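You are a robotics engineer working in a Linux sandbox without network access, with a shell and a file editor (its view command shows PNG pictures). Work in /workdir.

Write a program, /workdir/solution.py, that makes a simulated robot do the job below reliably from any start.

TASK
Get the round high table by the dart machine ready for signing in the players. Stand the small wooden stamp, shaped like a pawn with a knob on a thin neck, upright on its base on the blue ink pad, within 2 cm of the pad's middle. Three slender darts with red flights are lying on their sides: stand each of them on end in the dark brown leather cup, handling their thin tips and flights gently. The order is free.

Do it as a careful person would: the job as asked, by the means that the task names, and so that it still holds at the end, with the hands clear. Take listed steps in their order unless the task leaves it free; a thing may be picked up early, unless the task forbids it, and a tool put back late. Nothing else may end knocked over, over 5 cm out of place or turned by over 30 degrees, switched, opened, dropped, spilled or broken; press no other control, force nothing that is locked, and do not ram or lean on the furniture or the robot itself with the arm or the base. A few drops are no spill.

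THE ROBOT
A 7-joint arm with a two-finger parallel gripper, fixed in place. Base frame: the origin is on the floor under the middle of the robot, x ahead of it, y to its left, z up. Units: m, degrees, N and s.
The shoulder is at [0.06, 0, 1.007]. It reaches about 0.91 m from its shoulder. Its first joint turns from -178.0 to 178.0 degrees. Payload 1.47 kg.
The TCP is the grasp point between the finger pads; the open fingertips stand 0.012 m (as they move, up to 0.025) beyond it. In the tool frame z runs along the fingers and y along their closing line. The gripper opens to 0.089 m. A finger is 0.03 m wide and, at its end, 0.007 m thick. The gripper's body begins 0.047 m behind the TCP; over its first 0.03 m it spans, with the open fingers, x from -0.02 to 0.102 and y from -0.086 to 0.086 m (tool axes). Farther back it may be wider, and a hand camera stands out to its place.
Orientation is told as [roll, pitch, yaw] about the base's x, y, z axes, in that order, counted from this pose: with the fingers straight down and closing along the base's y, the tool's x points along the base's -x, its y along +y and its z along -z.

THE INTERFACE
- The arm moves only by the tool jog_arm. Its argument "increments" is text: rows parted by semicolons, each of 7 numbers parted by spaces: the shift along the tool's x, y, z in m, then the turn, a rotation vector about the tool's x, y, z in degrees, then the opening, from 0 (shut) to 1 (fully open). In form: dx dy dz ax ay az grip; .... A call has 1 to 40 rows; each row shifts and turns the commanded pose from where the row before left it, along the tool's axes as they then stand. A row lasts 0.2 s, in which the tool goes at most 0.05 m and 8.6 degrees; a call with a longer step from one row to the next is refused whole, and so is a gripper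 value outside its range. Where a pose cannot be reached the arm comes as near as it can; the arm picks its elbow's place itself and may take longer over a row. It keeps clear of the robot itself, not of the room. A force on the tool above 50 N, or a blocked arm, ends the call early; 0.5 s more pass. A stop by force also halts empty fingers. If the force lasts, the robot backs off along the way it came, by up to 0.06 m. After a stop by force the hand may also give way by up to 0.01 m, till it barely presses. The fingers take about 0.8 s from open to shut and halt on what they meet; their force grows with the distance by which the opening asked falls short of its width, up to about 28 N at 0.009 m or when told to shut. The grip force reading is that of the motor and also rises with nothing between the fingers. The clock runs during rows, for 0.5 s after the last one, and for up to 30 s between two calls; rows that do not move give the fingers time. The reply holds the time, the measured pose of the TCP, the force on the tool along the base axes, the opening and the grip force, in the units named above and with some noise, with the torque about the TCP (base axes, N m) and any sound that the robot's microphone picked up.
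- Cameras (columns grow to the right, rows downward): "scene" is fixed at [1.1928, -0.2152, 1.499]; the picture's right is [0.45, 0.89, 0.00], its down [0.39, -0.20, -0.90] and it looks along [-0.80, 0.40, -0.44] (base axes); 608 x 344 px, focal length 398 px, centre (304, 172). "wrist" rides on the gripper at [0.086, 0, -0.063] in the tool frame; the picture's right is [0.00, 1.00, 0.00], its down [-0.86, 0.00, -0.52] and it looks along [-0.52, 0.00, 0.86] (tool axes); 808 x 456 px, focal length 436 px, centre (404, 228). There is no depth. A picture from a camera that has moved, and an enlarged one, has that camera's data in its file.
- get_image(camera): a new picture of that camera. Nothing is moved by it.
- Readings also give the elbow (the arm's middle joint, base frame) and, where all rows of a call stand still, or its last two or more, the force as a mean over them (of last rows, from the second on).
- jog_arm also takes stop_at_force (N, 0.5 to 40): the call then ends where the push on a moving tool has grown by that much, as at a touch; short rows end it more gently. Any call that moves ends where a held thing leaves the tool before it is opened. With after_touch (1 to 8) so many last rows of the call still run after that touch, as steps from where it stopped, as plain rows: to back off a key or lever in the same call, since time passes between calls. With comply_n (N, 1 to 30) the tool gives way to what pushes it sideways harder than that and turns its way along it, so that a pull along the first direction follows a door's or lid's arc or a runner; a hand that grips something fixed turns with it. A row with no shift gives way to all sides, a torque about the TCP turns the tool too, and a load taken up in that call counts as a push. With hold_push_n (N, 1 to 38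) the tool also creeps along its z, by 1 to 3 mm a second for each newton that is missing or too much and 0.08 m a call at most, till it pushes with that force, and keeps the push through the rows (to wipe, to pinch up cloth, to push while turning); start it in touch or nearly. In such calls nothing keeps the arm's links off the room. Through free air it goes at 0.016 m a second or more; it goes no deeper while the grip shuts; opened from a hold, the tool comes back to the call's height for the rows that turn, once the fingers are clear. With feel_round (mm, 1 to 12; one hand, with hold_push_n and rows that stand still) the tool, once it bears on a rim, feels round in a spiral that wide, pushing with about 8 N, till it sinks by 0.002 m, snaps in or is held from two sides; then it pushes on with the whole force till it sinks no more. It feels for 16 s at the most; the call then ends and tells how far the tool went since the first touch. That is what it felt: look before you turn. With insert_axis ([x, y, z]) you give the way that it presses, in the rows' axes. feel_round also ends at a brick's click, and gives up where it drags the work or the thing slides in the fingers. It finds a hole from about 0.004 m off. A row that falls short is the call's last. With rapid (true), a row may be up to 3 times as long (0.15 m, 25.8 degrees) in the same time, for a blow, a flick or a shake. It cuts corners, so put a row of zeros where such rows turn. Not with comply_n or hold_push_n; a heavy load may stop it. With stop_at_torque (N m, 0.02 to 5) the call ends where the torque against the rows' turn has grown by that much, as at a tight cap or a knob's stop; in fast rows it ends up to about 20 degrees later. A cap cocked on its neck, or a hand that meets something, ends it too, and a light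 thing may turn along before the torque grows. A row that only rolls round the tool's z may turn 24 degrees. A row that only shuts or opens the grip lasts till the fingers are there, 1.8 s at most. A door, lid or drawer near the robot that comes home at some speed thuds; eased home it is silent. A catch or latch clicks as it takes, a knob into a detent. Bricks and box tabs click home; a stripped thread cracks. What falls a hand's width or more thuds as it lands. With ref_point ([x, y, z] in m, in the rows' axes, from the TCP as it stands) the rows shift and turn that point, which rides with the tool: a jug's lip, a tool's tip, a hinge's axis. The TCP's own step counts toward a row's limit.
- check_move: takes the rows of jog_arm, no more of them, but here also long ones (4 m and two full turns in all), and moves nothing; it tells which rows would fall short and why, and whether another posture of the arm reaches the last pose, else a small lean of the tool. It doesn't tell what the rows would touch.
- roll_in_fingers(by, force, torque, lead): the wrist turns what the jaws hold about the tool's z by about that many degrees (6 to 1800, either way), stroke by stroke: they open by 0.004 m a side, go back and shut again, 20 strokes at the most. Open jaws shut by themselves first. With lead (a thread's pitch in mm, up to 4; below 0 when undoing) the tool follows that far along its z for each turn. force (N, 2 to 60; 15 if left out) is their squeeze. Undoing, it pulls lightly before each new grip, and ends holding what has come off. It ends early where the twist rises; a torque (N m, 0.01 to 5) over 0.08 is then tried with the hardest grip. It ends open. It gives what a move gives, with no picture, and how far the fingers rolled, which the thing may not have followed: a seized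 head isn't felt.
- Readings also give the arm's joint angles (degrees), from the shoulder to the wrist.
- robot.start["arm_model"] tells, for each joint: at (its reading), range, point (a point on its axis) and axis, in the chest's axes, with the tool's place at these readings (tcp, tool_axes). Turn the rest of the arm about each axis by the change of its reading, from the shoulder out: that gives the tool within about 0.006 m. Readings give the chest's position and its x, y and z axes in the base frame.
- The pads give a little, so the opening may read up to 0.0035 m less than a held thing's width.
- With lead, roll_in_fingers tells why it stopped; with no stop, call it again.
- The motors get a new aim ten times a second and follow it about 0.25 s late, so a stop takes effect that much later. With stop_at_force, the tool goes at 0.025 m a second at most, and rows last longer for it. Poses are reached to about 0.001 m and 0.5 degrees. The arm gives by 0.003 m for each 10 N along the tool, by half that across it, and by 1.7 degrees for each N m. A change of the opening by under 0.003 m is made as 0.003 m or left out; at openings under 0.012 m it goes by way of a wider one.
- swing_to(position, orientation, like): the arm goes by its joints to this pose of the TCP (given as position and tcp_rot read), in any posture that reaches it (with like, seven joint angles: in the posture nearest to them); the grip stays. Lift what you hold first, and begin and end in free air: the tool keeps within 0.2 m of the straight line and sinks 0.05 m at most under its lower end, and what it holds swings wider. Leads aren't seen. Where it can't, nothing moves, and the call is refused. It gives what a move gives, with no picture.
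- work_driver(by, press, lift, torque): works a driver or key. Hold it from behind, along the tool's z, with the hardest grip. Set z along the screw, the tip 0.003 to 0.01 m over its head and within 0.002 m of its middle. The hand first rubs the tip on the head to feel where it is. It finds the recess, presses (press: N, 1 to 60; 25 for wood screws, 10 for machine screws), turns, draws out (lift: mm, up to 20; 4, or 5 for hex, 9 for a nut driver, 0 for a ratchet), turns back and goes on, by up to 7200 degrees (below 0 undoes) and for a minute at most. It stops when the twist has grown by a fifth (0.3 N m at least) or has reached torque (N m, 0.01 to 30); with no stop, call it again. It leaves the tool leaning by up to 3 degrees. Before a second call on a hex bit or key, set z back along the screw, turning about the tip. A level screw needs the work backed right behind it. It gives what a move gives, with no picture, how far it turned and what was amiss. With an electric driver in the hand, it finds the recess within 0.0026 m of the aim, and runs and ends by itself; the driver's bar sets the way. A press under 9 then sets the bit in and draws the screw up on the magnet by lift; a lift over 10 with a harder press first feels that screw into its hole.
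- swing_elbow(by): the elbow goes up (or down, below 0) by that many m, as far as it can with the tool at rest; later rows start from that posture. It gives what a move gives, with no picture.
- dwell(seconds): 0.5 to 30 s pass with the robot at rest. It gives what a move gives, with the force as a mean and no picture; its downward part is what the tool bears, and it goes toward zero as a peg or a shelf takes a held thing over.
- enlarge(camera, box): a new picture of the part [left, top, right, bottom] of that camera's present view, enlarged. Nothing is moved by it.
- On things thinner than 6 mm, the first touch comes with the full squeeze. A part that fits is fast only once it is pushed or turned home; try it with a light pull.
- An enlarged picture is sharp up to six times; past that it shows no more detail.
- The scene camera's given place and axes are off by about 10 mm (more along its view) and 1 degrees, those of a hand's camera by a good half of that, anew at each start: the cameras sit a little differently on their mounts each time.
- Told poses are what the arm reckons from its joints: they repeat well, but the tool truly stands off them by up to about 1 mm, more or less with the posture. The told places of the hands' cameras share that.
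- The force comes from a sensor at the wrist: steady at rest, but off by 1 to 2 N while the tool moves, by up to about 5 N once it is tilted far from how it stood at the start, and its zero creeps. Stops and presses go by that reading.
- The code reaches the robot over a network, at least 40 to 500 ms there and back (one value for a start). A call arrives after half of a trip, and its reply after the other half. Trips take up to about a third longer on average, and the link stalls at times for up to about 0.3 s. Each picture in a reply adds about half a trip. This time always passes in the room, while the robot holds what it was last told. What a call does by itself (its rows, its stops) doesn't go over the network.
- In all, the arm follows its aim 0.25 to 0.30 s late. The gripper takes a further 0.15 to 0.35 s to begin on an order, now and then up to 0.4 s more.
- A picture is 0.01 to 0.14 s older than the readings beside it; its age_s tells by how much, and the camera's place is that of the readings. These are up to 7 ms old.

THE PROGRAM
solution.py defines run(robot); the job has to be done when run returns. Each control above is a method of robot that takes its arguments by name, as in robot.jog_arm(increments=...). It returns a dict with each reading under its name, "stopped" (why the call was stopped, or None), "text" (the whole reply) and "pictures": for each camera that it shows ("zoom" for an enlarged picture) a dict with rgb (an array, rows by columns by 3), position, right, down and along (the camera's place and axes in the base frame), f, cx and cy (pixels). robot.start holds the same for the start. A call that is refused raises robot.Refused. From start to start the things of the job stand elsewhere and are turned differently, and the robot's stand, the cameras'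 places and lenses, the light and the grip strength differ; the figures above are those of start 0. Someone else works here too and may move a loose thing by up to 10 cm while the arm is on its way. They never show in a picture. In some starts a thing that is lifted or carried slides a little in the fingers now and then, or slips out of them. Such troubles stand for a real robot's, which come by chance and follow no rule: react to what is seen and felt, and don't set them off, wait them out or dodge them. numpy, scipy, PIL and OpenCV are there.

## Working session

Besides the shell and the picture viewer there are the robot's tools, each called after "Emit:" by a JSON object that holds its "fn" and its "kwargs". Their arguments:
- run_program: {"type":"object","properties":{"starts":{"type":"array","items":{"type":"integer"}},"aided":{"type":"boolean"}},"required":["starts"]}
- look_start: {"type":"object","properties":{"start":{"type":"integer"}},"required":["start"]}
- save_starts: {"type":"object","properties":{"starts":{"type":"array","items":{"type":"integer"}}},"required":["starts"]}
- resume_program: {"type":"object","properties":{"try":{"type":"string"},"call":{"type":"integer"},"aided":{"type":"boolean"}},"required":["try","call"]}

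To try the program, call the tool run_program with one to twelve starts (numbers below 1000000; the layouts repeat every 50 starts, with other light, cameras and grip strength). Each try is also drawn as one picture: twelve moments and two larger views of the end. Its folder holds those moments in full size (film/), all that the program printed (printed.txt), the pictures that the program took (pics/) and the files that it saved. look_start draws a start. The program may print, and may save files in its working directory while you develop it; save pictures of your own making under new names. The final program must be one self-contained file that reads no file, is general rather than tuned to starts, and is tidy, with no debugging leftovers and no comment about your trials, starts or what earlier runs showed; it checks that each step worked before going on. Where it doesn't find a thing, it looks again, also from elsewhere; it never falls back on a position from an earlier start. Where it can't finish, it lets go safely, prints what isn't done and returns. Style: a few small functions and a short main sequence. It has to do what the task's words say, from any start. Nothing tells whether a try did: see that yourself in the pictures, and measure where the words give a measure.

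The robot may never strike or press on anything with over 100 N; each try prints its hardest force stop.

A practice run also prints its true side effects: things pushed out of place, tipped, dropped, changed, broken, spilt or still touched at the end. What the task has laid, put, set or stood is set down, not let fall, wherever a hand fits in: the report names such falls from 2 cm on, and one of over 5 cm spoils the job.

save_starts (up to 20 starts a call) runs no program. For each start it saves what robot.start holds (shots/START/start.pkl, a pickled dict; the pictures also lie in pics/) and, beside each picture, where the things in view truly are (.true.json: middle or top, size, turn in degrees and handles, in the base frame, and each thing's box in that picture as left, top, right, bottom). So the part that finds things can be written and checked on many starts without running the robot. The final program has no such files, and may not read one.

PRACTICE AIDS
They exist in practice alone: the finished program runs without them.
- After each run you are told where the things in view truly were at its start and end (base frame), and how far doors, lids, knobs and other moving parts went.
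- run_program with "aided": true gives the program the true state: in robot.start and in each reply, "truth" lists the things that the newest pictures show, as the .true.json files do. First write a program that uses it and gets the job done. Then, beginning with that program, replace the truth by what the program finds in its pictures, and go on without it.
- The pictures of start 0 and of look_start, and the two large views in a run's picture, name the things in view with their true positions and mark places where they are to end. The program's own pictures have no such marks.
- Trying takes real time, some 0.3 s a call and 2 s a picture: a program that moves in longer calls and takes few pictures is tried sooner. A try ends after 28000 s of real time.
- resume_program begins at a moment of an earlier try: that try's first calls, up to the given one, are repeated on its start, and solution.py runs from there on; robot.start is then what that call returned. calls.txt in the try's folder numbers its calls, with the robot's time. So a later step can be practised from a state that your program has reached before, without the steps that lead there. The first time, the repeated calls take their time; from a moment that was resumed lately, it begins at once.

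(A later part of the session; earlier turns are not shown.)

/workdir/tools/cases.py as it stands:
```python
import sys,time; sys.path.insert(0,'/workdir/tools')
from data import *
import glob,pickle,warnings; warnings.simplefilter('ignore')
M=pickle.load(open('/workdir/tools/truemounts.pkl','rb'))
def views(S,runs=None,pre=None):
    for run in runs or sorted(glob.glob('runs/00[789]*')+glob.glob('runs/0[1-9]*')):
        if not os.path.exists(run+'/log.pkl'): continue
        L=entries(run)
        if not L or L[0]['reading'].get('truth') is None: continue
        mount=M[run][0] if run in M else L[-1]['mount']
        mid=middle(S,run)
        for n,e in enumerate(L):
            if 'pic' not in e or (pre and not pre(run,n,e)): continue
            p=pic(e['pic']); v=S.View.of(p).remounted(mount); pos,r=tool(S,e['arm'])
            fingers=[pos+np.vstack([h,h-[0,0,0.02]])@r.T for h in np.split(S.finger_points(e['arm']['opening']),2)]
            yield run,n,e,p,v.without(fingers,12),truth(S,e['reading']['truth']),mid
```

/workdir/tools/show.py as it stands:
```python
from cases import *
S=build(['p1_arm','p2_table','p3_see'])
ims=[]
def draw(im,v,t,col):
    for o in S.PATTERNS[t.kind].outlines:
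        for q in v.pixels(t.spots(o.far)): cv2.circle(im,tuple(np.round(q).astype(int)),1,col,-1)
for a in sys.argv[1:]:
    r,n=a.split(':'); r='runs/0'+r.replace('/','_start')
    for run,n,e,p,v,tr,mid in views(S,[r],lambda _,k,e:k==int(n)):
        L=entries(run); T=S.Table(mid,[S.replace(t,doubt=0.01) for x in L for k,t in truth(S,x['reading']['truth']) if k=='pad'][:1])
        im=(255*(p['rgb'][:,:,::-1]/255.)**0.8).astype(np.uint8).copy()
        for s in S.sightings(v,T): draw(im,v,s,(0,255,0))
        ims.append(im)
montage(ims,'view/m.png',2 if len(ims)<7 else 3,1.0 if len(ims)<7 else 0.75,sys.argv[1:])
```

Emit:
{"fn": "run_program", "kwargs": {"starts": [51,67,81,82,60,50,53,55,57,59,62,65], "aided": true}}

```text
start 51: the program ran to its end; ended at 282 s after 197 calls; force stops 0; side effects: none; picture: runs/010_start51/film.png
truly, at the start (base frame, m): rubber stamp middle [0.344, -0.489, 1.026], turned 135.0 degrees; ink pad middle [0.342, -0.614, 0.994], turned -51.0 degrees; soft-tip dart middle [0.291, -0.76, 0.992], turned 139.0 degrees; dice cup middle [0.279, -0.419, 1.032], turned -57.0 degrees; soft-tip dart middle [0.198, -0.848, 0.992], turned 53.0 degrees; soft-tip dart middle [0.084, -0.8, 0.992], turned 148.0 degrees
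truly, at the end (base frame, m): rubber stamp middle [0.341, -0.613, 1.039], turned 129.0 degrees; ink pad middle [0.342, -0.614, 0.994], turned -51.0 degrees; soft-tip dart middle [0.256, -0.427, 1.052], turned -153.0 degrees; dice cup middle [0.279, -0.419, 1.032], turned -57.0 degrees; soft-tip dart middle [0.265, -0.429, 1.052], turned -147.0 degrees; soft-tip dart middle [0.283, -0.443, 1.052], turned -90.0 degrees
Done.

start 67: the program ran to its end; ended at 386 s after 239 calls; force stops 0; side effects: none; picture: runs/010_start67/film.png
truly, at the start (base frame, m): rubber stamp middle [0.685, 0.091, 1.026], turned 0.0 degrees; ink pad middle [0.586, 0.024, 0.994], turned 0.0 degrees; soft-tip dart middle [0.507, 0.194, 0.992], turned 113.0 degrees; dice cup middle [0.754, -0.064, 1.032], turned 30.0 degrees; soft-tip dart middle [0.62, 0.206, 0.992], turned 5.0 degrees; soft-tip dart middle [0.624, 0.333, 0.992], turned 68.0 degrees; brass token middle [0.429, 0.05, 0.988], turned -116.0 degrees
truly, at the end (base frame, m): rubber stamp middle [0.586, 0.025, 1.039], turned 1.0 degrees; ink pad middle [0.586, 0.024, 0.994], turned 0.0 degrees; soft-tip dart middle [0.775, -0.053, 1.052], turned 13.0 degrees; dice cup middle [0.754, -0.064, 1.032], turned 30.0 degrees; soft-tip dart middle [0.772, -0.079, 1.052], turned -34.0 degrees; soft-tip dart middle [0.769, -0.071, 1.052], turned -32.0 degrees; brass token middle [0.429, 0.05, 0.988], turned -116.0 degrees
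Starting the step anew: the dart is no longer where it was.
Not done: 2 of the darts not seen to go into the cup

start 81: the program ran to its end; ended at 352 s after 243 calls; force stops 0; side effects: none; picture: runs/010_start81/film.png
truly, at the start (base frame, m): rubber stamp middle [0.682, -0.204, 1.026], turned 45.0 degrees; ink pad middle [0.617, -0.349, 0.994], turned 137.0 degrees; soft-tip dart middle [0.44, -0.366, 0.992], turned 123.0 degrees; dice cup middle [0.569, -0.028, 1.032], turned 69.0 degrees; soft-tip dart middle [0.442, -0.234, 0.992], turned 139.0 degrees; soft-tip dart middle [0.363, -0.243, 0.992], turned -40.0 degrees; brass token middle [0.467, -0.453, 0.988], turned -71.0 degrees
truly, at the end (base frame, m): rubber stamp middle [0.618, -0.35, 1.039], turned -10.0 degrees; ink pad middle [0.617, -0.349, 0.994], turned 137.0 degrees; soft-tip dart middle [0.576, -0.042, 1.052], turned -69.0 degrees; dice cup middle [0.569, -0.028, 1.032], turned 69.0 degrees; soft-tip dart middle [0.579, -0.05, 1.052], turned -68.0 degrees; soft-tip dart middle [0.59, -0.019, 1.051], turned -1.0 degrees
Starting the step anew: the fingers missed the dart.
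Starting the step anew: the dart is no longer where it was.
Done.

start 82: the program ran to its end; ended at 376 s after 213 calls; force stops 0; side effects: none; picture: runs/010_start82/film.png
truly, at the start (base frame, m): rubber stamp middle [0.74, -0.003, 1.026], turned 45.0 degrees; ink pad middle [0.612, -0.067, 0.994], turned 45.0 degrees; soft-tip dart middle [0.62, 0.114, 0.992], turned 57.0 degrees; dice cup middle [0.645, 0.288, 1.032], turned -179.0 degrees; soft-tip dart middle [0.49, 0.029, 0.992], turned 40.0 degrees; soft-tip dart middle [0.447, 0.124, 0.992], turned 173.0 degrees; brass token middle [0.517, -0.12, 0.988], turned -71.0 degrees
truly, at the end (base frame, m): rubber stamp middle [0.612, -0.068, 1.039], turned 46.0 degrees; ink pad middle [0.612, -0.067, 0.994], turned 45.0 degrees; soft-tip dart middle [0.653, 0.3, 1.052], turned 60.0 degrees; dice cup middle [0.645, 0.288, 1.032], turned -179.0 degrees; soft-tip dart middle [0.665, 0.277, 1.051], turned -54.0 degrees; soft-tip dart middle [0.663, 0.306, 1.052], turned 101.0 degrees; brass token middle [0.517, -0.12, 0.988], turned -71.0 degrees
Starting the step anew: the dart is no longer where it was.
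Done.

start 60: the program ran to its end; ended at 478 s after 262 calls; force stops 0; side effects: none; picture: runs/010_start60/film.png
truly, at the start (base frame, m): rubber stamp middle [0.548, 0.204, 1.026], turned -135.0 degrees; ink pad middle [0.462, 0.272, 0.994], turned -90.0 degrees; soft-tip dart middle [0.762, 0.225, 0.992], turned 139.0 degrees; dice cup middle [0.585, 0.01, 1.032], turned 123.0 degrees; soft-tip dart middle [0.701, 0.092, 0.992], turned -140.0 degrees; soft-tip dart middle [0.855, 0.095, 0.992], turned -64.0 degrees
truly, at the end (base frame, m): rubber stamp middle [0.462, 0.272, 1.039], turned -91.0 degrees; ink pad middle [0.462, 0.272, 0.994], turned -90.0 degrees; soft-tip dart middle [0.592, 0.033, 1.052], turned 60.0 degrees; dice cup middle [0.585, 0.01, 1.032], turned 123.0 degrees; soft-tip dart middle [0.609, 0.006, 1.052], turned -12.0 degrees; soft-tip dart middle [0.59, 0.024, 1.052], turned 76.0 degrees
Starting the step anew: the fingers missed the dart.
Done.

start 50: the program ran to its end; ended at 613 s after 375 calls; force stops 0; side effects: none; picture: runs/010_start50/film.png
truly, at the start (base frame, m): rubber stamp middle [0.485, 0.294, 1.026], turned -135.0 degrees; ink pad middle [0.579, 0.357, 0.994], turned -41.0 degrees; soft-tip dart middle [0.717, 0.192, 0.992], turned 102.0 degrees; dice cup middle [0.506, 0.122, 1.032], turned -144.0 degrees; soft-tip dart middle [0.642, 0.068, 0.992], turned -130.0 degrees; soft-tip dart middle [0.715, -0.003, 0.992], turned -92.0 degrees
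truly, at the end (base frame, m): rubber stamp middle [0.578, 0.358, 1.039], turned -146.0 degrees; ink pad middle [0.579, 0.357, 0.994], turned -41.0 degrees; soft-tip dart middle [0.516, 0.113, 1.052], turned -42.0 degrees; dice cup middle [0.506, 0.122, 1.032], turned -144.0 degrees; soft-tip dart middle [0.523, 0.106, 1.052], turned -35.0 degrees; soft-tip dart middle [0.524, 0.137, 1.052], turned 24.0 degrees; brass token middle [0.667, 0.313, 0.988], turned 109.0 degrees
Starting the step anew: the fingers missed the dart.
Not done: 2 of the darts not seen to go into the cup

start 53: the program ran to its end; ended at 997 s after 760 calls; force stops 0; side effects: stamp tipped; picture: runs/010_start53/film.png
truly, at the start (base frame, m): rubber stamp middle [0.62, -0.074, 1.026], turned 180.0 degrees; ink pad middle [0.498, -0.054, 0.994], turned 85.0 degrees; soft-tip dart middle [0.611, -0.31, 0.992], turned 179.0 degrees; dice cup middle [0.334, -0.209, 1.032], turned -87.0 degrees; soft-tip dart middle [0.533, -0.377, 0.992], turned -177.0 degrees; soft-tip dart middle [0.533, -0.457, 0.992], turned 178.0 degrees
truly, at the end (base frame, m): rubber stamp middle [0.417, -0.053, 1.002], turned 83.0 degrees; ink pad middle [0.496, -0.066, 0.994], turned 84.0 degrees; soft-tip dart middle [0.331, -0.225, 1.051], turned -94.0 degrees; dice cup middle [0.334, -0.209, 1.032], turned -87.0 degrees; soft-tip dart middle [0.335, -0.233, 1.052], turned -84.0 degrees; soft-tip dart middle [0.311, -0.215, 1.052], turned -155.0 degrees; brass token middle [0.724, -0.257, 0.988], turned 64.0 degrees
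Starting the step anew: the stamp is no longer where it was.
Starting the step anew: the stamp is no longer where it was.
Starting the step anew: the stamp is no longer where it was.
Starting the step anew: the held thing left the fingers.
Starting the step anew: the held thing left the fingers.
Starting the step anew: the held thing left the fingers.
Starting the step anew: the held thing left the fingers.
Starting the step anew: the held thing left the fingers.
Starting the step anew: the held thing left the fingers.
Starting the step anew: the fingers missed the dart.
Not done: the stamp does not stand on the pad; 1 of the darts not seen to go into the cup

start 55: the program ran to its end; ended at 580 s after 358 calls; force stops 0; side effects: none; picture: runs/010_start55/film.png
truly, at the start (base frame, m): rubber stamp middle [0.508, 0.406, 1.026], turned 180.0 degrees; ink pad middle [0.469, 0.488, 0.994], turned -15.0 degrees; soft-tip dart middle [0.515, 0.195, 0.992], turned 59.0 degrees; dice cup middle [0.219, 0.397, 1.032], turned 106.0 degrees; soft-tip dart middle [0.363, 0.154, 0.992], turned -178.0 degrees; soft-tip dart middle [0.383, 0.1, 0.992], turned 178.0 degrees; brass token middle [0.574, 0.3, 0.988], turned 64.0 degrees
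truly, at the end (base frame, m): rubber stamp middle [0.47, 0.489, 1.039], turned 178.0 degrees; ink pad middle [0.469, 0.488, 0.994], turned -15.0 degrees; soft-tip dart middle [0.231, 0.403, 1.052], turned 36.0 degrees; dice cup middle [0.221, 0.394, 1.032], turned 105.0 degrees; soft-tip dart middle [0.208, 0.414, 1.052], turned 113.0 degrees; soft-tip dart middle [0.241, 0.407, 1.052], turned 7.0 degrees; brass token middle [0.574, 0.3, 0.988], turned 64.0 degrees
Starting the step anew: the fingers missed the dart.
Starting the step anew: the fingers missed the dart.
Starting the step anew: the held thing left the fingers.
Not done: 1 of the darts not seen to go into the cup

start 57: the program ran to its end; ended at 270 s after 169 calls; force stops 0; side effects: none; picture: runs/010_start57/film.png
truly, at the start (base frame, m): rubber stamp middle [0.477, 0.315, 1.026], turned -135.0 degrees; ink pad middle [0.643, 0.336, 0.994], turned -162.0 degrees; soft-tip dart middle [0.615, 0.147, 0.992], turned 36.0 degrees; dice cup middle [0.404, 0.194, 1.032], turned 150.0 degrees; soft-tip dart middle [0.738, 0.086, 0.992], turned -130.0 degrees; soft-tip dart middle [0.769, 0.055, 0.992], turned -137.0 degrees
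truly, at the end (base frame, m): rubber stamp middle [0.642, 0.334, 1.039], turned -161.0 degrees; ink pad middle [0.643, 0.336, 0.994], turned -162.0 degrees; soft-tip dart middle [0.407, 0.178, 1.052], turned -87.0 degrees; dice cup middle [0.405, 0.194, 1.032], turned 150.0 degrees; soft-tip dart middle [0.402, 0.171, 1.052], turned -85.0 degrees; soft-tip dart middle [0.428, 0.19, 1.052], turned -21.0 degrees
Done.

start 59: the program ran to its end; ended at 244 s after 149 calls; force stops 0; side effects: none; picture: runs/010_start59/film.png
truly, at the start (base frame, m): rubber stamp middle [0.537, 0.202, 1.026], turned -135.0 degrees; ink pad middle [0.493, 0.277, 0.994], turned 60.0 degrees; soft-tip dart middle [0.679, 0.227, 0.992], turned 14.0 degrees; dice cup middle [0.474, 0.089, 1.032], turned -107.0 degrees; soft-tip dart middle [0.621, 0.087, 0.992], turned 42.0 degrees; soft-tip dart middle [0.712, 0.037, 0.992], turned 60.0 degrees
truly, at the end (base frame, m): rubber stamp middle [0.497, 0.272, 1.039], turned -120.0 degrees; ink pad middle [0.493, 0.277, 0.994], turned 60.0 degrees; soft-tip dart middle [0.679, 0.227, 0.992], turned 14.0 degrees; dice cup middle [0.474, 0.089, 1.032], turned -107.0 degrees; soft-tip dart middle [0.613, 0.023, 0.992], turned -140.0 degrees; soft-tip dart middle [0.712, 0.037, 0.992], turned 60.0 degrees; brass token middle [0.623, 0.34, 0.988], turned 109.0 degrees
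Not done: 3 of the darts not seen to go into the cup

start 62: the program ran to its end; ended at 436 s after 261 calls; force stops 0; side effects: none; picture: runs/010_start62/film.png
truly, at the start (base frame, m): rubber stamp middle [0.535, 0.249, 1.026], turned -135.0 degrees; ink pad middle [0.602, 0.357, 0.994], turned -31.0 degrees; soft-tip dart middle [0.739, 0.27, 0.992], turned -53.0 degrees; dice cup middle [0.607, 0.053, 1.032], turned -96.0 degrees; soft-tip dart middle [0.686, 0.183, 0.992], turned -130.0 degrees; soft-tip dart middle [0.771, 0.104, 0.992], turned -54.0 degrees
truly, at the end (base frame, m): rubber stamp middle [0.601, 0.357, 1.039], turned -152.0 degrees; ink pad middle [0.602, 0.357, 0.994], turned -31.0 degrees; soft-tip dart middle [0.618, 0.074, 1.052], turned 46.0 degrees; dice cup middle [0.607, 0.053, 1.032], turned -96.0 degrees; soft-tip dart middle [0.615, 0.065, 1.052], turned 55.0 degrees; soft-tip dart middle [0.623, 0.041, 1.05], turned -10.0 degrees
Starting the step anew: the dart is no longer where it was.
Done.

start 65: the program ran to its end; ended at 304 s after 168 calls; force stops 0; side effects: none; picture: runs/010_start65/film.png
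truly, at the start (base frame, m): rubber stamp middle [0.558, 0.443, 1.026], turned -135.0 degrees; ink pad middle [0.497, 0.361, 0.994], turned -82.0 degrees; soft-tip dart middle [0.545, 0.28, 0.992], turned -132.0 degrees; dice cup middle [0.367, 0.151, 1.032], turned 17.0 degrees; soft-tip dart middle [0.498, 0.189, 0.992], turned 132.0 degrees; soft-tip dart middle [0.651, 0.183, 0.992], turned -111.0 degrees
truly, at the end (base frame, m): rubber stamp middle [0.497, 0.361, 1.039], turned -81.0 degrees; ink pad middle [0.497, 0.361, 0.994], turned -82.0 degrees; soft-tip dart middle [0.388, 0.14, 1.052], turned -20.0 degrees; dice cup middle [0.367, 0.151, 1.032], turned 17.0 degrees; soft-tip dart middle [0.383, 0.168, 1.052], turned 29.0 degrees; soft-tip dart middle [0.384, 0.148, 1.052], turned -13.0 degrees
Done.
```

```bash
cd /workdir; grep -v -E '^      |^   pic|^    seen' runs/010_start67/log.txt | cut -c1-200 | head -80; echo; grep -v -E '^      |^   pic|^    seen' runs/010_start59/log.txt | cut -c1-200 | head -80
```

```text
CAL [ 1.9 -2.6  3.1] [ 0.58  0.19 -0.38] [0.656  0.104  0.9851]
SURVEY
TABLE ['pad', 'dart', 'dart', 'dart', 'token', 'stamp', 'cup'] in_cup 0 flights 0 stands False cpu 9
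TAKE STAMP [0.685 0.092 0.985] 0.0
    confirm stamp True [0.685 0.092 0.985] 0 d0.25 e0.6
    confirm stamp True [0.685 0.092 0.985] 0 d0.18 e1.1
SET_STAMP_ON_PAD
    confirm pad True [0.586 0.025 0.985] 1 d0.17 e1.3
SURVEY
TABLE ['pad', 'dart', 'dart', 'dart', 'token', 'stamp', 'cup'] in_cup 0 flights 0 stands True cpu 11
TAKE DART [0.529 0.138 0.985] 114 [7.4e-02 1.8e+02 5.0e+01]
    confirm dart True [0.529 0.138 0.985] 114 d0.52 e3.8
    confirm dart True [0.534 0.138 0.985] 114 d0.17 e0.3
CUP SIDE [24.] [array([0.021]), array([0.001])]
    confirm cup True [ 0.757 -0.064  0.985] -2 d0.25 e3.0
    confirm cup True [ 0.757 -0.064  0.985] -2 d0.25 e3.0
LEAVE_CUP
SURVEY
TABLE ['pad', 'dart', 'dart', 'token', 'stamp', 'cup'] in_cup 1 flights 118 stands True cpu 13
TAKE DART [0.559 0.198 0.985] 6 [ 0.03  0.   20.  ]
    confirm dart True [0.559 0.198 0.985] 6 d0.51 e0.7
    confirm dart True [0.559 0.202 0.985] 6 d0.24 e2.0
LAY_DART_ANEW
SURVEY
TABLE ['pad', 'dart', 'dart', 'stamp', 'cup'] in_cup 1 flights 120 stands True cpu 16
TAKE DART [0.614 0.195 0.985] 180 [7.4e-02 1.8e+02 5.0e+01]
    confirm dart True [0.618 0.194 0.985] 179 d0.31 e1.4
    confirm dart True [0.618 0.196 0.985] 180 d0.17 e1.9
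CUP SIDE [324.] [array([0.0173]), array([0.001])]
    confirm cup True [ 0.757 -0.064  0.985] 4 d0.26 e3.2
    confirm cup True [ 0.757 -0.064  0.985] 4 d0.26 e3.2
LEAVE_CUP
SURVEY
TABLE ['pad', 'dart', 'token', 'stamp', 'cup'] in_cup 2 flights 220 stands True cpu 18
TAKE DART [0.601 0.275 0.985] 70 [ 0.03  0.   20.  ]
    confirm dart True [0.604 0.275 0.985] 71 d0.47 e1.8
    confirm dart True [0.6   0.277 0.985] 68 d0.24 e2.1
LAY_DART_ANEW
SURVEY
TABLE ['pad', 'dart', 'stamp', 'cup'] in_cup 2 flights 223 stands True cpu 20
TAKE DART [0.559 0.327 0.985] 239 [7.4e-02 1.8e+02 5.0e+01]
    confirm dart True [0.561 0.329 0.985] 240 d0.31 e0.5
    confirm dart True [0.56  0.329 0.985] 240 d0.17 e0.9
CUP SIDE [324.] [array([0.0173]), array([0.001])]
    confirm cup True [ 0.758 -0.064  0.985] -1 d0.26 e3.7
    confirm cup True [ 0.758 -0.064  0.985] -1 d0.26 e3.7
LEAVE_CUP
SURVEY
TABLE ['pad', 'token', 'dart', 'stamp', 'cup'] in_cup 2 flights 254 stands True cpu 23
SURVEY
TABLE ['pad', 'token', 'dart', 'dart', 'stamp', 'cup'] in_cup 1 flights 258 stands True cpu 25
TAKE DART [ 0.801 -0.235  0.985] 90 [ 3.0e-02 -4.5e+01  5.0e+01]
    confirm dart False [ 0.801 -0.235  0.985] 90 d0.99 e26.9
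PRINT Starting the step anew: the dart is no longer where it was.
SURVEY
TABLE ['pad', 'token', 'dart', 'stamp', 'cup'] in_cup 1 flights 262 stands True cpu 30
PRINT Not done: 2 of the darts not seen to go into the cup

CAL [-6.8  9.2 -1.6] [0.4  0.12 0.18] [0.592  0.24   0.9867]
SURVEY
TABLE ['pad', 'dart', 'dart', 'token', 'dart', 'stamp', 'cup'] in_cup 0 flights 0 stands False cpu 10
TAKE STAMP [0.537 0.201 0.987] 0.0
    confirm stamp True [0.537 0.201 0.987] 45 d0.25 e1.2
    confirm stamp True [0.537 0.201 0.987] 44 d0.18 e1.2
SET_STAMP_ON_PAD
    confirm pad True [0.492 0.275 0.987] 60 d0.20 e2.1
SURVEY
TABLE ['pad', 'dart', 'dart', 'token', 'dart', 'stamp', 'cup'] in_cup 0 flights 0 stands True cpu 12
TAKE DART [0.576 0.043 0.987] 43 [0.03 0.   8.  ]
    confirm dart True [0.576 0.043 0.987] 43 d0.58 e1.3
    confirm dart True [0.575 0.044 0.987] 42 d0.22 e2.1
LAY_DART_ANEW
SURVEY
TABLE ['pad', 'dart', 'dart', 'token', 'stamp', 'dart'] in_cup 0 flights 0 stands True cpu 22
SURVEY
TABLE ['pad', 'dart', 'dart', 'token', 'stamp', 'dart'] in_cup 0 flights 0 stands True cpu 30
PRINT Not done: 3 of the darts not seen to go into the cup
```

View /workdir/runs/010_start59/film.png

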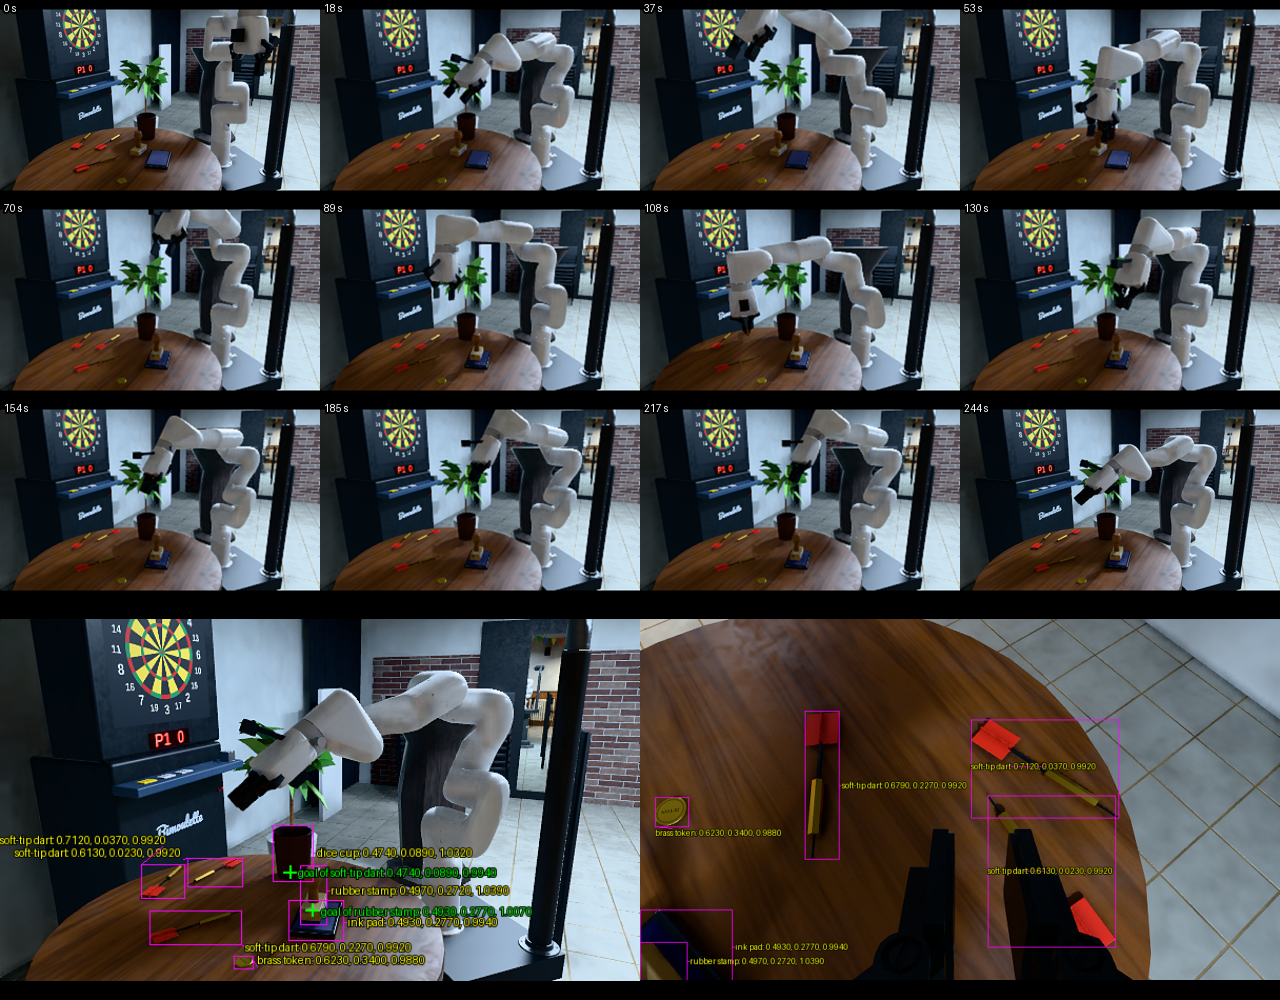

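```bash
cd /workdir && awk '/LAY_DART/{f=1} f' runs/010_start59/log.txt | grep -v '^      ' | head -24 | cut -c1-150; grep -B1 'dart.*!!' runs/010_start67/log.txt runs/010_start50/log.txt runs/010_start55/log.txt runs/010_start53/log.txt | cut -c1-170 | head -70
```

```text
LAY_DART_ANEW
SURVEY
   pic 19 call 71
    seen pad[0.492 0.275 60 d0.45]e1.8
    seen dart[0.661 0.061 219 d0.63]e1.0 dart[0.684 -0.020 63 d0.76]e2.2
    seen stamp[0.496 0.268 59 d0.43]e4.6
    seen token[0.622 0.337 5 d0.61]e3.6
   pic 20 call 73
    seen dart[0.684 -0.020 63 d0.61]e2.2
   pic 21 call 76
    seen pad[0.493 0.275 60 d0.37]e2.0
    seen stamp[0.498 0.271 58 d0.27]e1.1 stamp[0.498 0.271 59 d0.27]e1.0
   pic 22 call 78
    seen dart[0.686 -0.021 63 d0.45]e1.9
    seen stamp[0.642 0.069 40 d0.67]e249.6!!
    seen token[0.623 0.338 0 d0.40]e2.2
   pic 23 call 80
    seen pad[0.493 0.275 60 d0.49]e2.0
    seen dart[0.661 0.061 220 d0.48]e1.3
    seen stamp[0.498 0.272 62 d0.50]e1.3
   pic 24 call 83
    seen dart[0.687 -0.020 63 d0.45]e1.2
    seen token[0.624 0.339 0 d0.44]e1.6
   pic 25 call 85
runs/010_start67/log.txt-    seen cup[0.758 -0.065 -0 d0.66]e3.9
runs/010_start67/log.txt:    seen dart[0.894 -0.094 216 d0.71]e51.8!!
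--
runs/010_start67/log.txt-    seen cup[0.756 -0.066 5 d0.66]e2.6
runs/010_start67/log.txt:    seen dart[0.895 -0.095 215 d0.71]e51.8!!
runs/010_start67/log.txt:    seen dart[0.801 -0.235 90 d0.99]e26.9!!
--
runs/010_start67/log.txt-    seen cup[0.756 -0.065 -2 d0.48]e2.7
runs/010_start67/log.txt:    seen dart[0.894 -0.095 216 d0.71]e52.6!!
--
runs/010_start50/log.txt-   pic 33 call 98
runs/010_start50/log.txt:    seen dart[0.719 0.059 268 d0.37]e1.9 dart[0.734 0.122 102 d1.06]e10.3!!
--
runs/010_start53/log.txt-    seen pad[0.495 -0.066 84 d0.30]e0.9
runs/010_start53/log.txt:    seen dart[0.554 -0.260 212 d0.88]e8.4!!
--
runs/010_start53/log.txt-    seen pad[0.496 -0.066 85 d0.42]e0.3
runs/010_start53/log.txt:    seen dart[0.555 -0.263 212 d0.96]e6.4!!
--
runs/010_start53/log.txt-    seen pad[0.496 -0.066 84 d0.42]e0.7
runs/010_start53/log.txt:    seen dart[0.554 -0.261 213 d0.96]e6.6!! dart[0.651 -0.252 206 d1.08]e3.7
--
runs/010_start53/log.txt-    seen pad[0.496 -0.065 85 d0.42]e1.1
runs/010_start53/log.txt:    seen dart[0.549 -0.257 216 d0.96]e6.9!! dart[0.649 -0.250 202 d1.07]e7.3!!
--
runs/010_start53/log.txt-    seen pad[0.496 -0.066 85 d0.42]e0.6
runs/010_start53/log.txt:    seen dart[0.650 -0.250 202 d1.08]e6.9!!
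--
runs/010_start53/log.txt-    seen pad[0.496 -0.066 85 d0.42]e0.6
runs/010_start53/log.txt:    seen dart[0.635 -0.231 208 d1.00]e6.7!!
```

```bash
cd /workdir && awk '/^   pic/{p=$2} /dart.*!!/{print p, $0}' runs/010_start67/log.txt | cut -c1-100; for r in 50 55 53; do grep -E 'TABLE|PRINT' runs/010_start$r/log.txt | cut -c1-130; echo; done; python3 tools/show.py 10/59:19 10/59:22 10/59:25 10/59:26 10/59:27 10/67:48
```

```text
49     seen dart[0.894 -0.094 216 d0.71]e51.8!!
53     seen dart[0.895 -0.095 215 d0.71]e51.8!!
53     seen dart[0.801 -0.235 90 d0.99]e26.9!!
58     seen dart[0.894 -0.095 216 d0.71]e52.6!!
TABLE ['pad', 'dart', 'dart', 'dart', 'token', 'dart', 'stamp', 'cup'] in_cup -1 flights 0 stands False cpu 12
TABLE ['pad', 'dart', 'dart', 'dart', 'token', 'dart', 'dart', 'stamp', 'cup'] in_cup -2 flights 0 stands True cpu 14
TABLE ['pad', 'dart', 'dart', 'token', 'dart', 'cup', 'stamp'] in_cup -1 flights 132 stands True cpu 24
TABLE ['pad', 'dart', 'dart', 'token', 'dart', 'stamp', 'cup'] in_cup -1 flights 135 stands True cpu 33
TABLE ['pad', 'dart', 'token', 'dart', 'cup', 'stamp'] in_cup 0 flights 270 stands True cpu 43
PRINT Starting the step anew: the fingers missed the dart.
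TABLE ['pad', 'dart', 'token', 'stamp', 'cup'] in_cup 0 flights 266 stands True cpu 52
TABLE ['pad', 'dart', 'token', 'stamp', 'cup'] in_cup 0 flights 266 stands True cpu 60
TABLE ['pad', 'token', 'stamp', 'cup'] in_cup 1 flights 324 stands True cpu 68
TABLE ['pad', 'token', 'stamp', 'cup'] in_cup 1 flights 325 stands True cpu 74
PRINT Not done: 2 of the darts not seen to go into the cup

TABLE ['dart', 'dart', 'dart', 'token', 'pad', 'stamp', 'cup'] in_cup 0 flights 0 stands False cpu 10
TABLE ['dart', 'dart', 'token', 'pad', 'stamp', 'cup', 'dart'] in_cup 0 flights 0 stands True cpu 12
PRINT Starting the step anew: the fingers missed the dart.
TABLE ['dart', 'dart', 'token', 'pad', 'stamp', 'cup', 'dart'] in_cup 0 flights 0 stands True cpu 18
TABLE ['dart', 'dart', 'token', 'pad', 'stamp', 'cup'] in_cup 1 flights 135 stands True cpu 21
TABLE ['dart', 'token', 'pad', 'stamp', 'cup'] in_cup 2 flights 248 stands True cpu 24
PRINT Starting the step anew: the fingers missed the dart.
TABLE ['dart', 'token', 'pad', 'dart', 'stamp', 'cup'] in_cup 1 flights 246 stands True cpu 26
PRINT Starting the step anew: the held thing left the fingers.
TABLE ['dart', 'token', 'pad', 'stamp', 'cup'] in_cup 1 flights 246 stands True cpu 37
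TABLE ['dart', 'token', 'pad', 'stamp', 'cup'] in_cup 1 flights 252 stands True cpu 46
TABLE ['token', 'pad', 'stamp', 'cup'] in_cup 2 flights 316 stands True cpu 54
TABLE ['token', 'pad', 'stamp', 'cup'] in_cup 2 flights 317 stands True cpu 61
PRINT Not done: 1 of the darts not seen to go into the cup

TABLE ['pad', 'dart', 'dart', 'dart', 'token', 'stamp', 'cup'] in_cup 0 flights 0 stands False cpu 9
TABLE ['pad', 'dart', 'dart', 'dart', 'token', 'stamp', 'cup'] in_cup 0 flights 0 stands False cpu 12
PRINT Starting the step anew: the stamp is no longer where it was.
TABLE ['pad', 'dart', 'dart', 'dart', 'token', 'stamp', 'cup'] in_cup 0 flights 0 stands False cpu 13
PRINT Starting the step anew: the stamp is no longer where it was.
TABLE ['pad', 'dart', 'dart', 'dart', 'token', 'stamp', 'cup'] in_cup 0 flights 0 stands False cpu 15
PRINT Starting the step anew: the stamp is no longer where it was.
TABLE ['pad', 'dart', 'dart', 'dart', 'token', 'stamp', 'cup'] in_cup 0 flights 0 stands False cpu 17
PRINT Starting the step anew: the held thing left the fingers.
TABLE ['pad', 'dart', 'dart', 'dart', 'token', 'cup'] in_cup 0 flights 0 stands False cpu 24
PRINT Starting the step anew: the held thing left the fingers.
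TABLE ['pad', 'dart', 'dart', 'dart', 'token', 'dart', 'cup'] in_cup -1 flights 0 stands False cpu 32
PRINT Starting the step anew: the held thing left the fingers.
TABLE ['pad', 'dart', 'dart', 'dart', 'token', 'cup'] in_cup -1 flights 0 stands False cpu 39
PRINT Starting the step anew: the held thing left the fingers.
TABLE ['pad', 'dart', 'dart', 'dart', 'token', 'cup'] in_cup -1 flights 0 stands False cpu 46
TABLE ['pad', 'dart', 'dart', 'token', 'cup'] in_cup 0 flights 134 stands False cpu 54
TABLE ['pad', 'dart', 'token', 'cup'] in_cup 1 flights 245 stands False cpu 61
PRINT Starting the step anew: the held thing left the fingers.
TABLE ['pad', 'dart', 'token', 'cup'] in_cup 1 flights 221 stands False cpu 67
TABLE ['pad', 'dart', 'token', 'cup'] in_cup 1 flights 213 stands False cpu 77
PRINT Starting the step anew: the held thing left the fingers.
TABLE ['pad', 'dart', 'token', 'cup'] in_cup 1 flights 224 stands False cpu 84
TABLE ['pad', 'dart', 'token', 'cup'] in_cup 1 flights 204 stands False cpu 93
PRINT Starting the step anew: the fingers missed the dart.
TABLE ['pad', 'token', 'dart', 'cup'] in_cup 1 flights 220 stands False cpu 103
TABLE ['pad', 'token', 'cup', 'dart'] in_cup 1 flights 224 stands False cpu 113
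TABLE ['pad', 'token', 'cup'] in_cup 2 flights 284 stands False cpu 120
TABLE ['pad', 'token', 'cup'] in_cup 2 flights 285 stands False cpu 126
PRINT Not done: the stamp does not stand on the pad; 1 of the darts not seen to go into the cup
```

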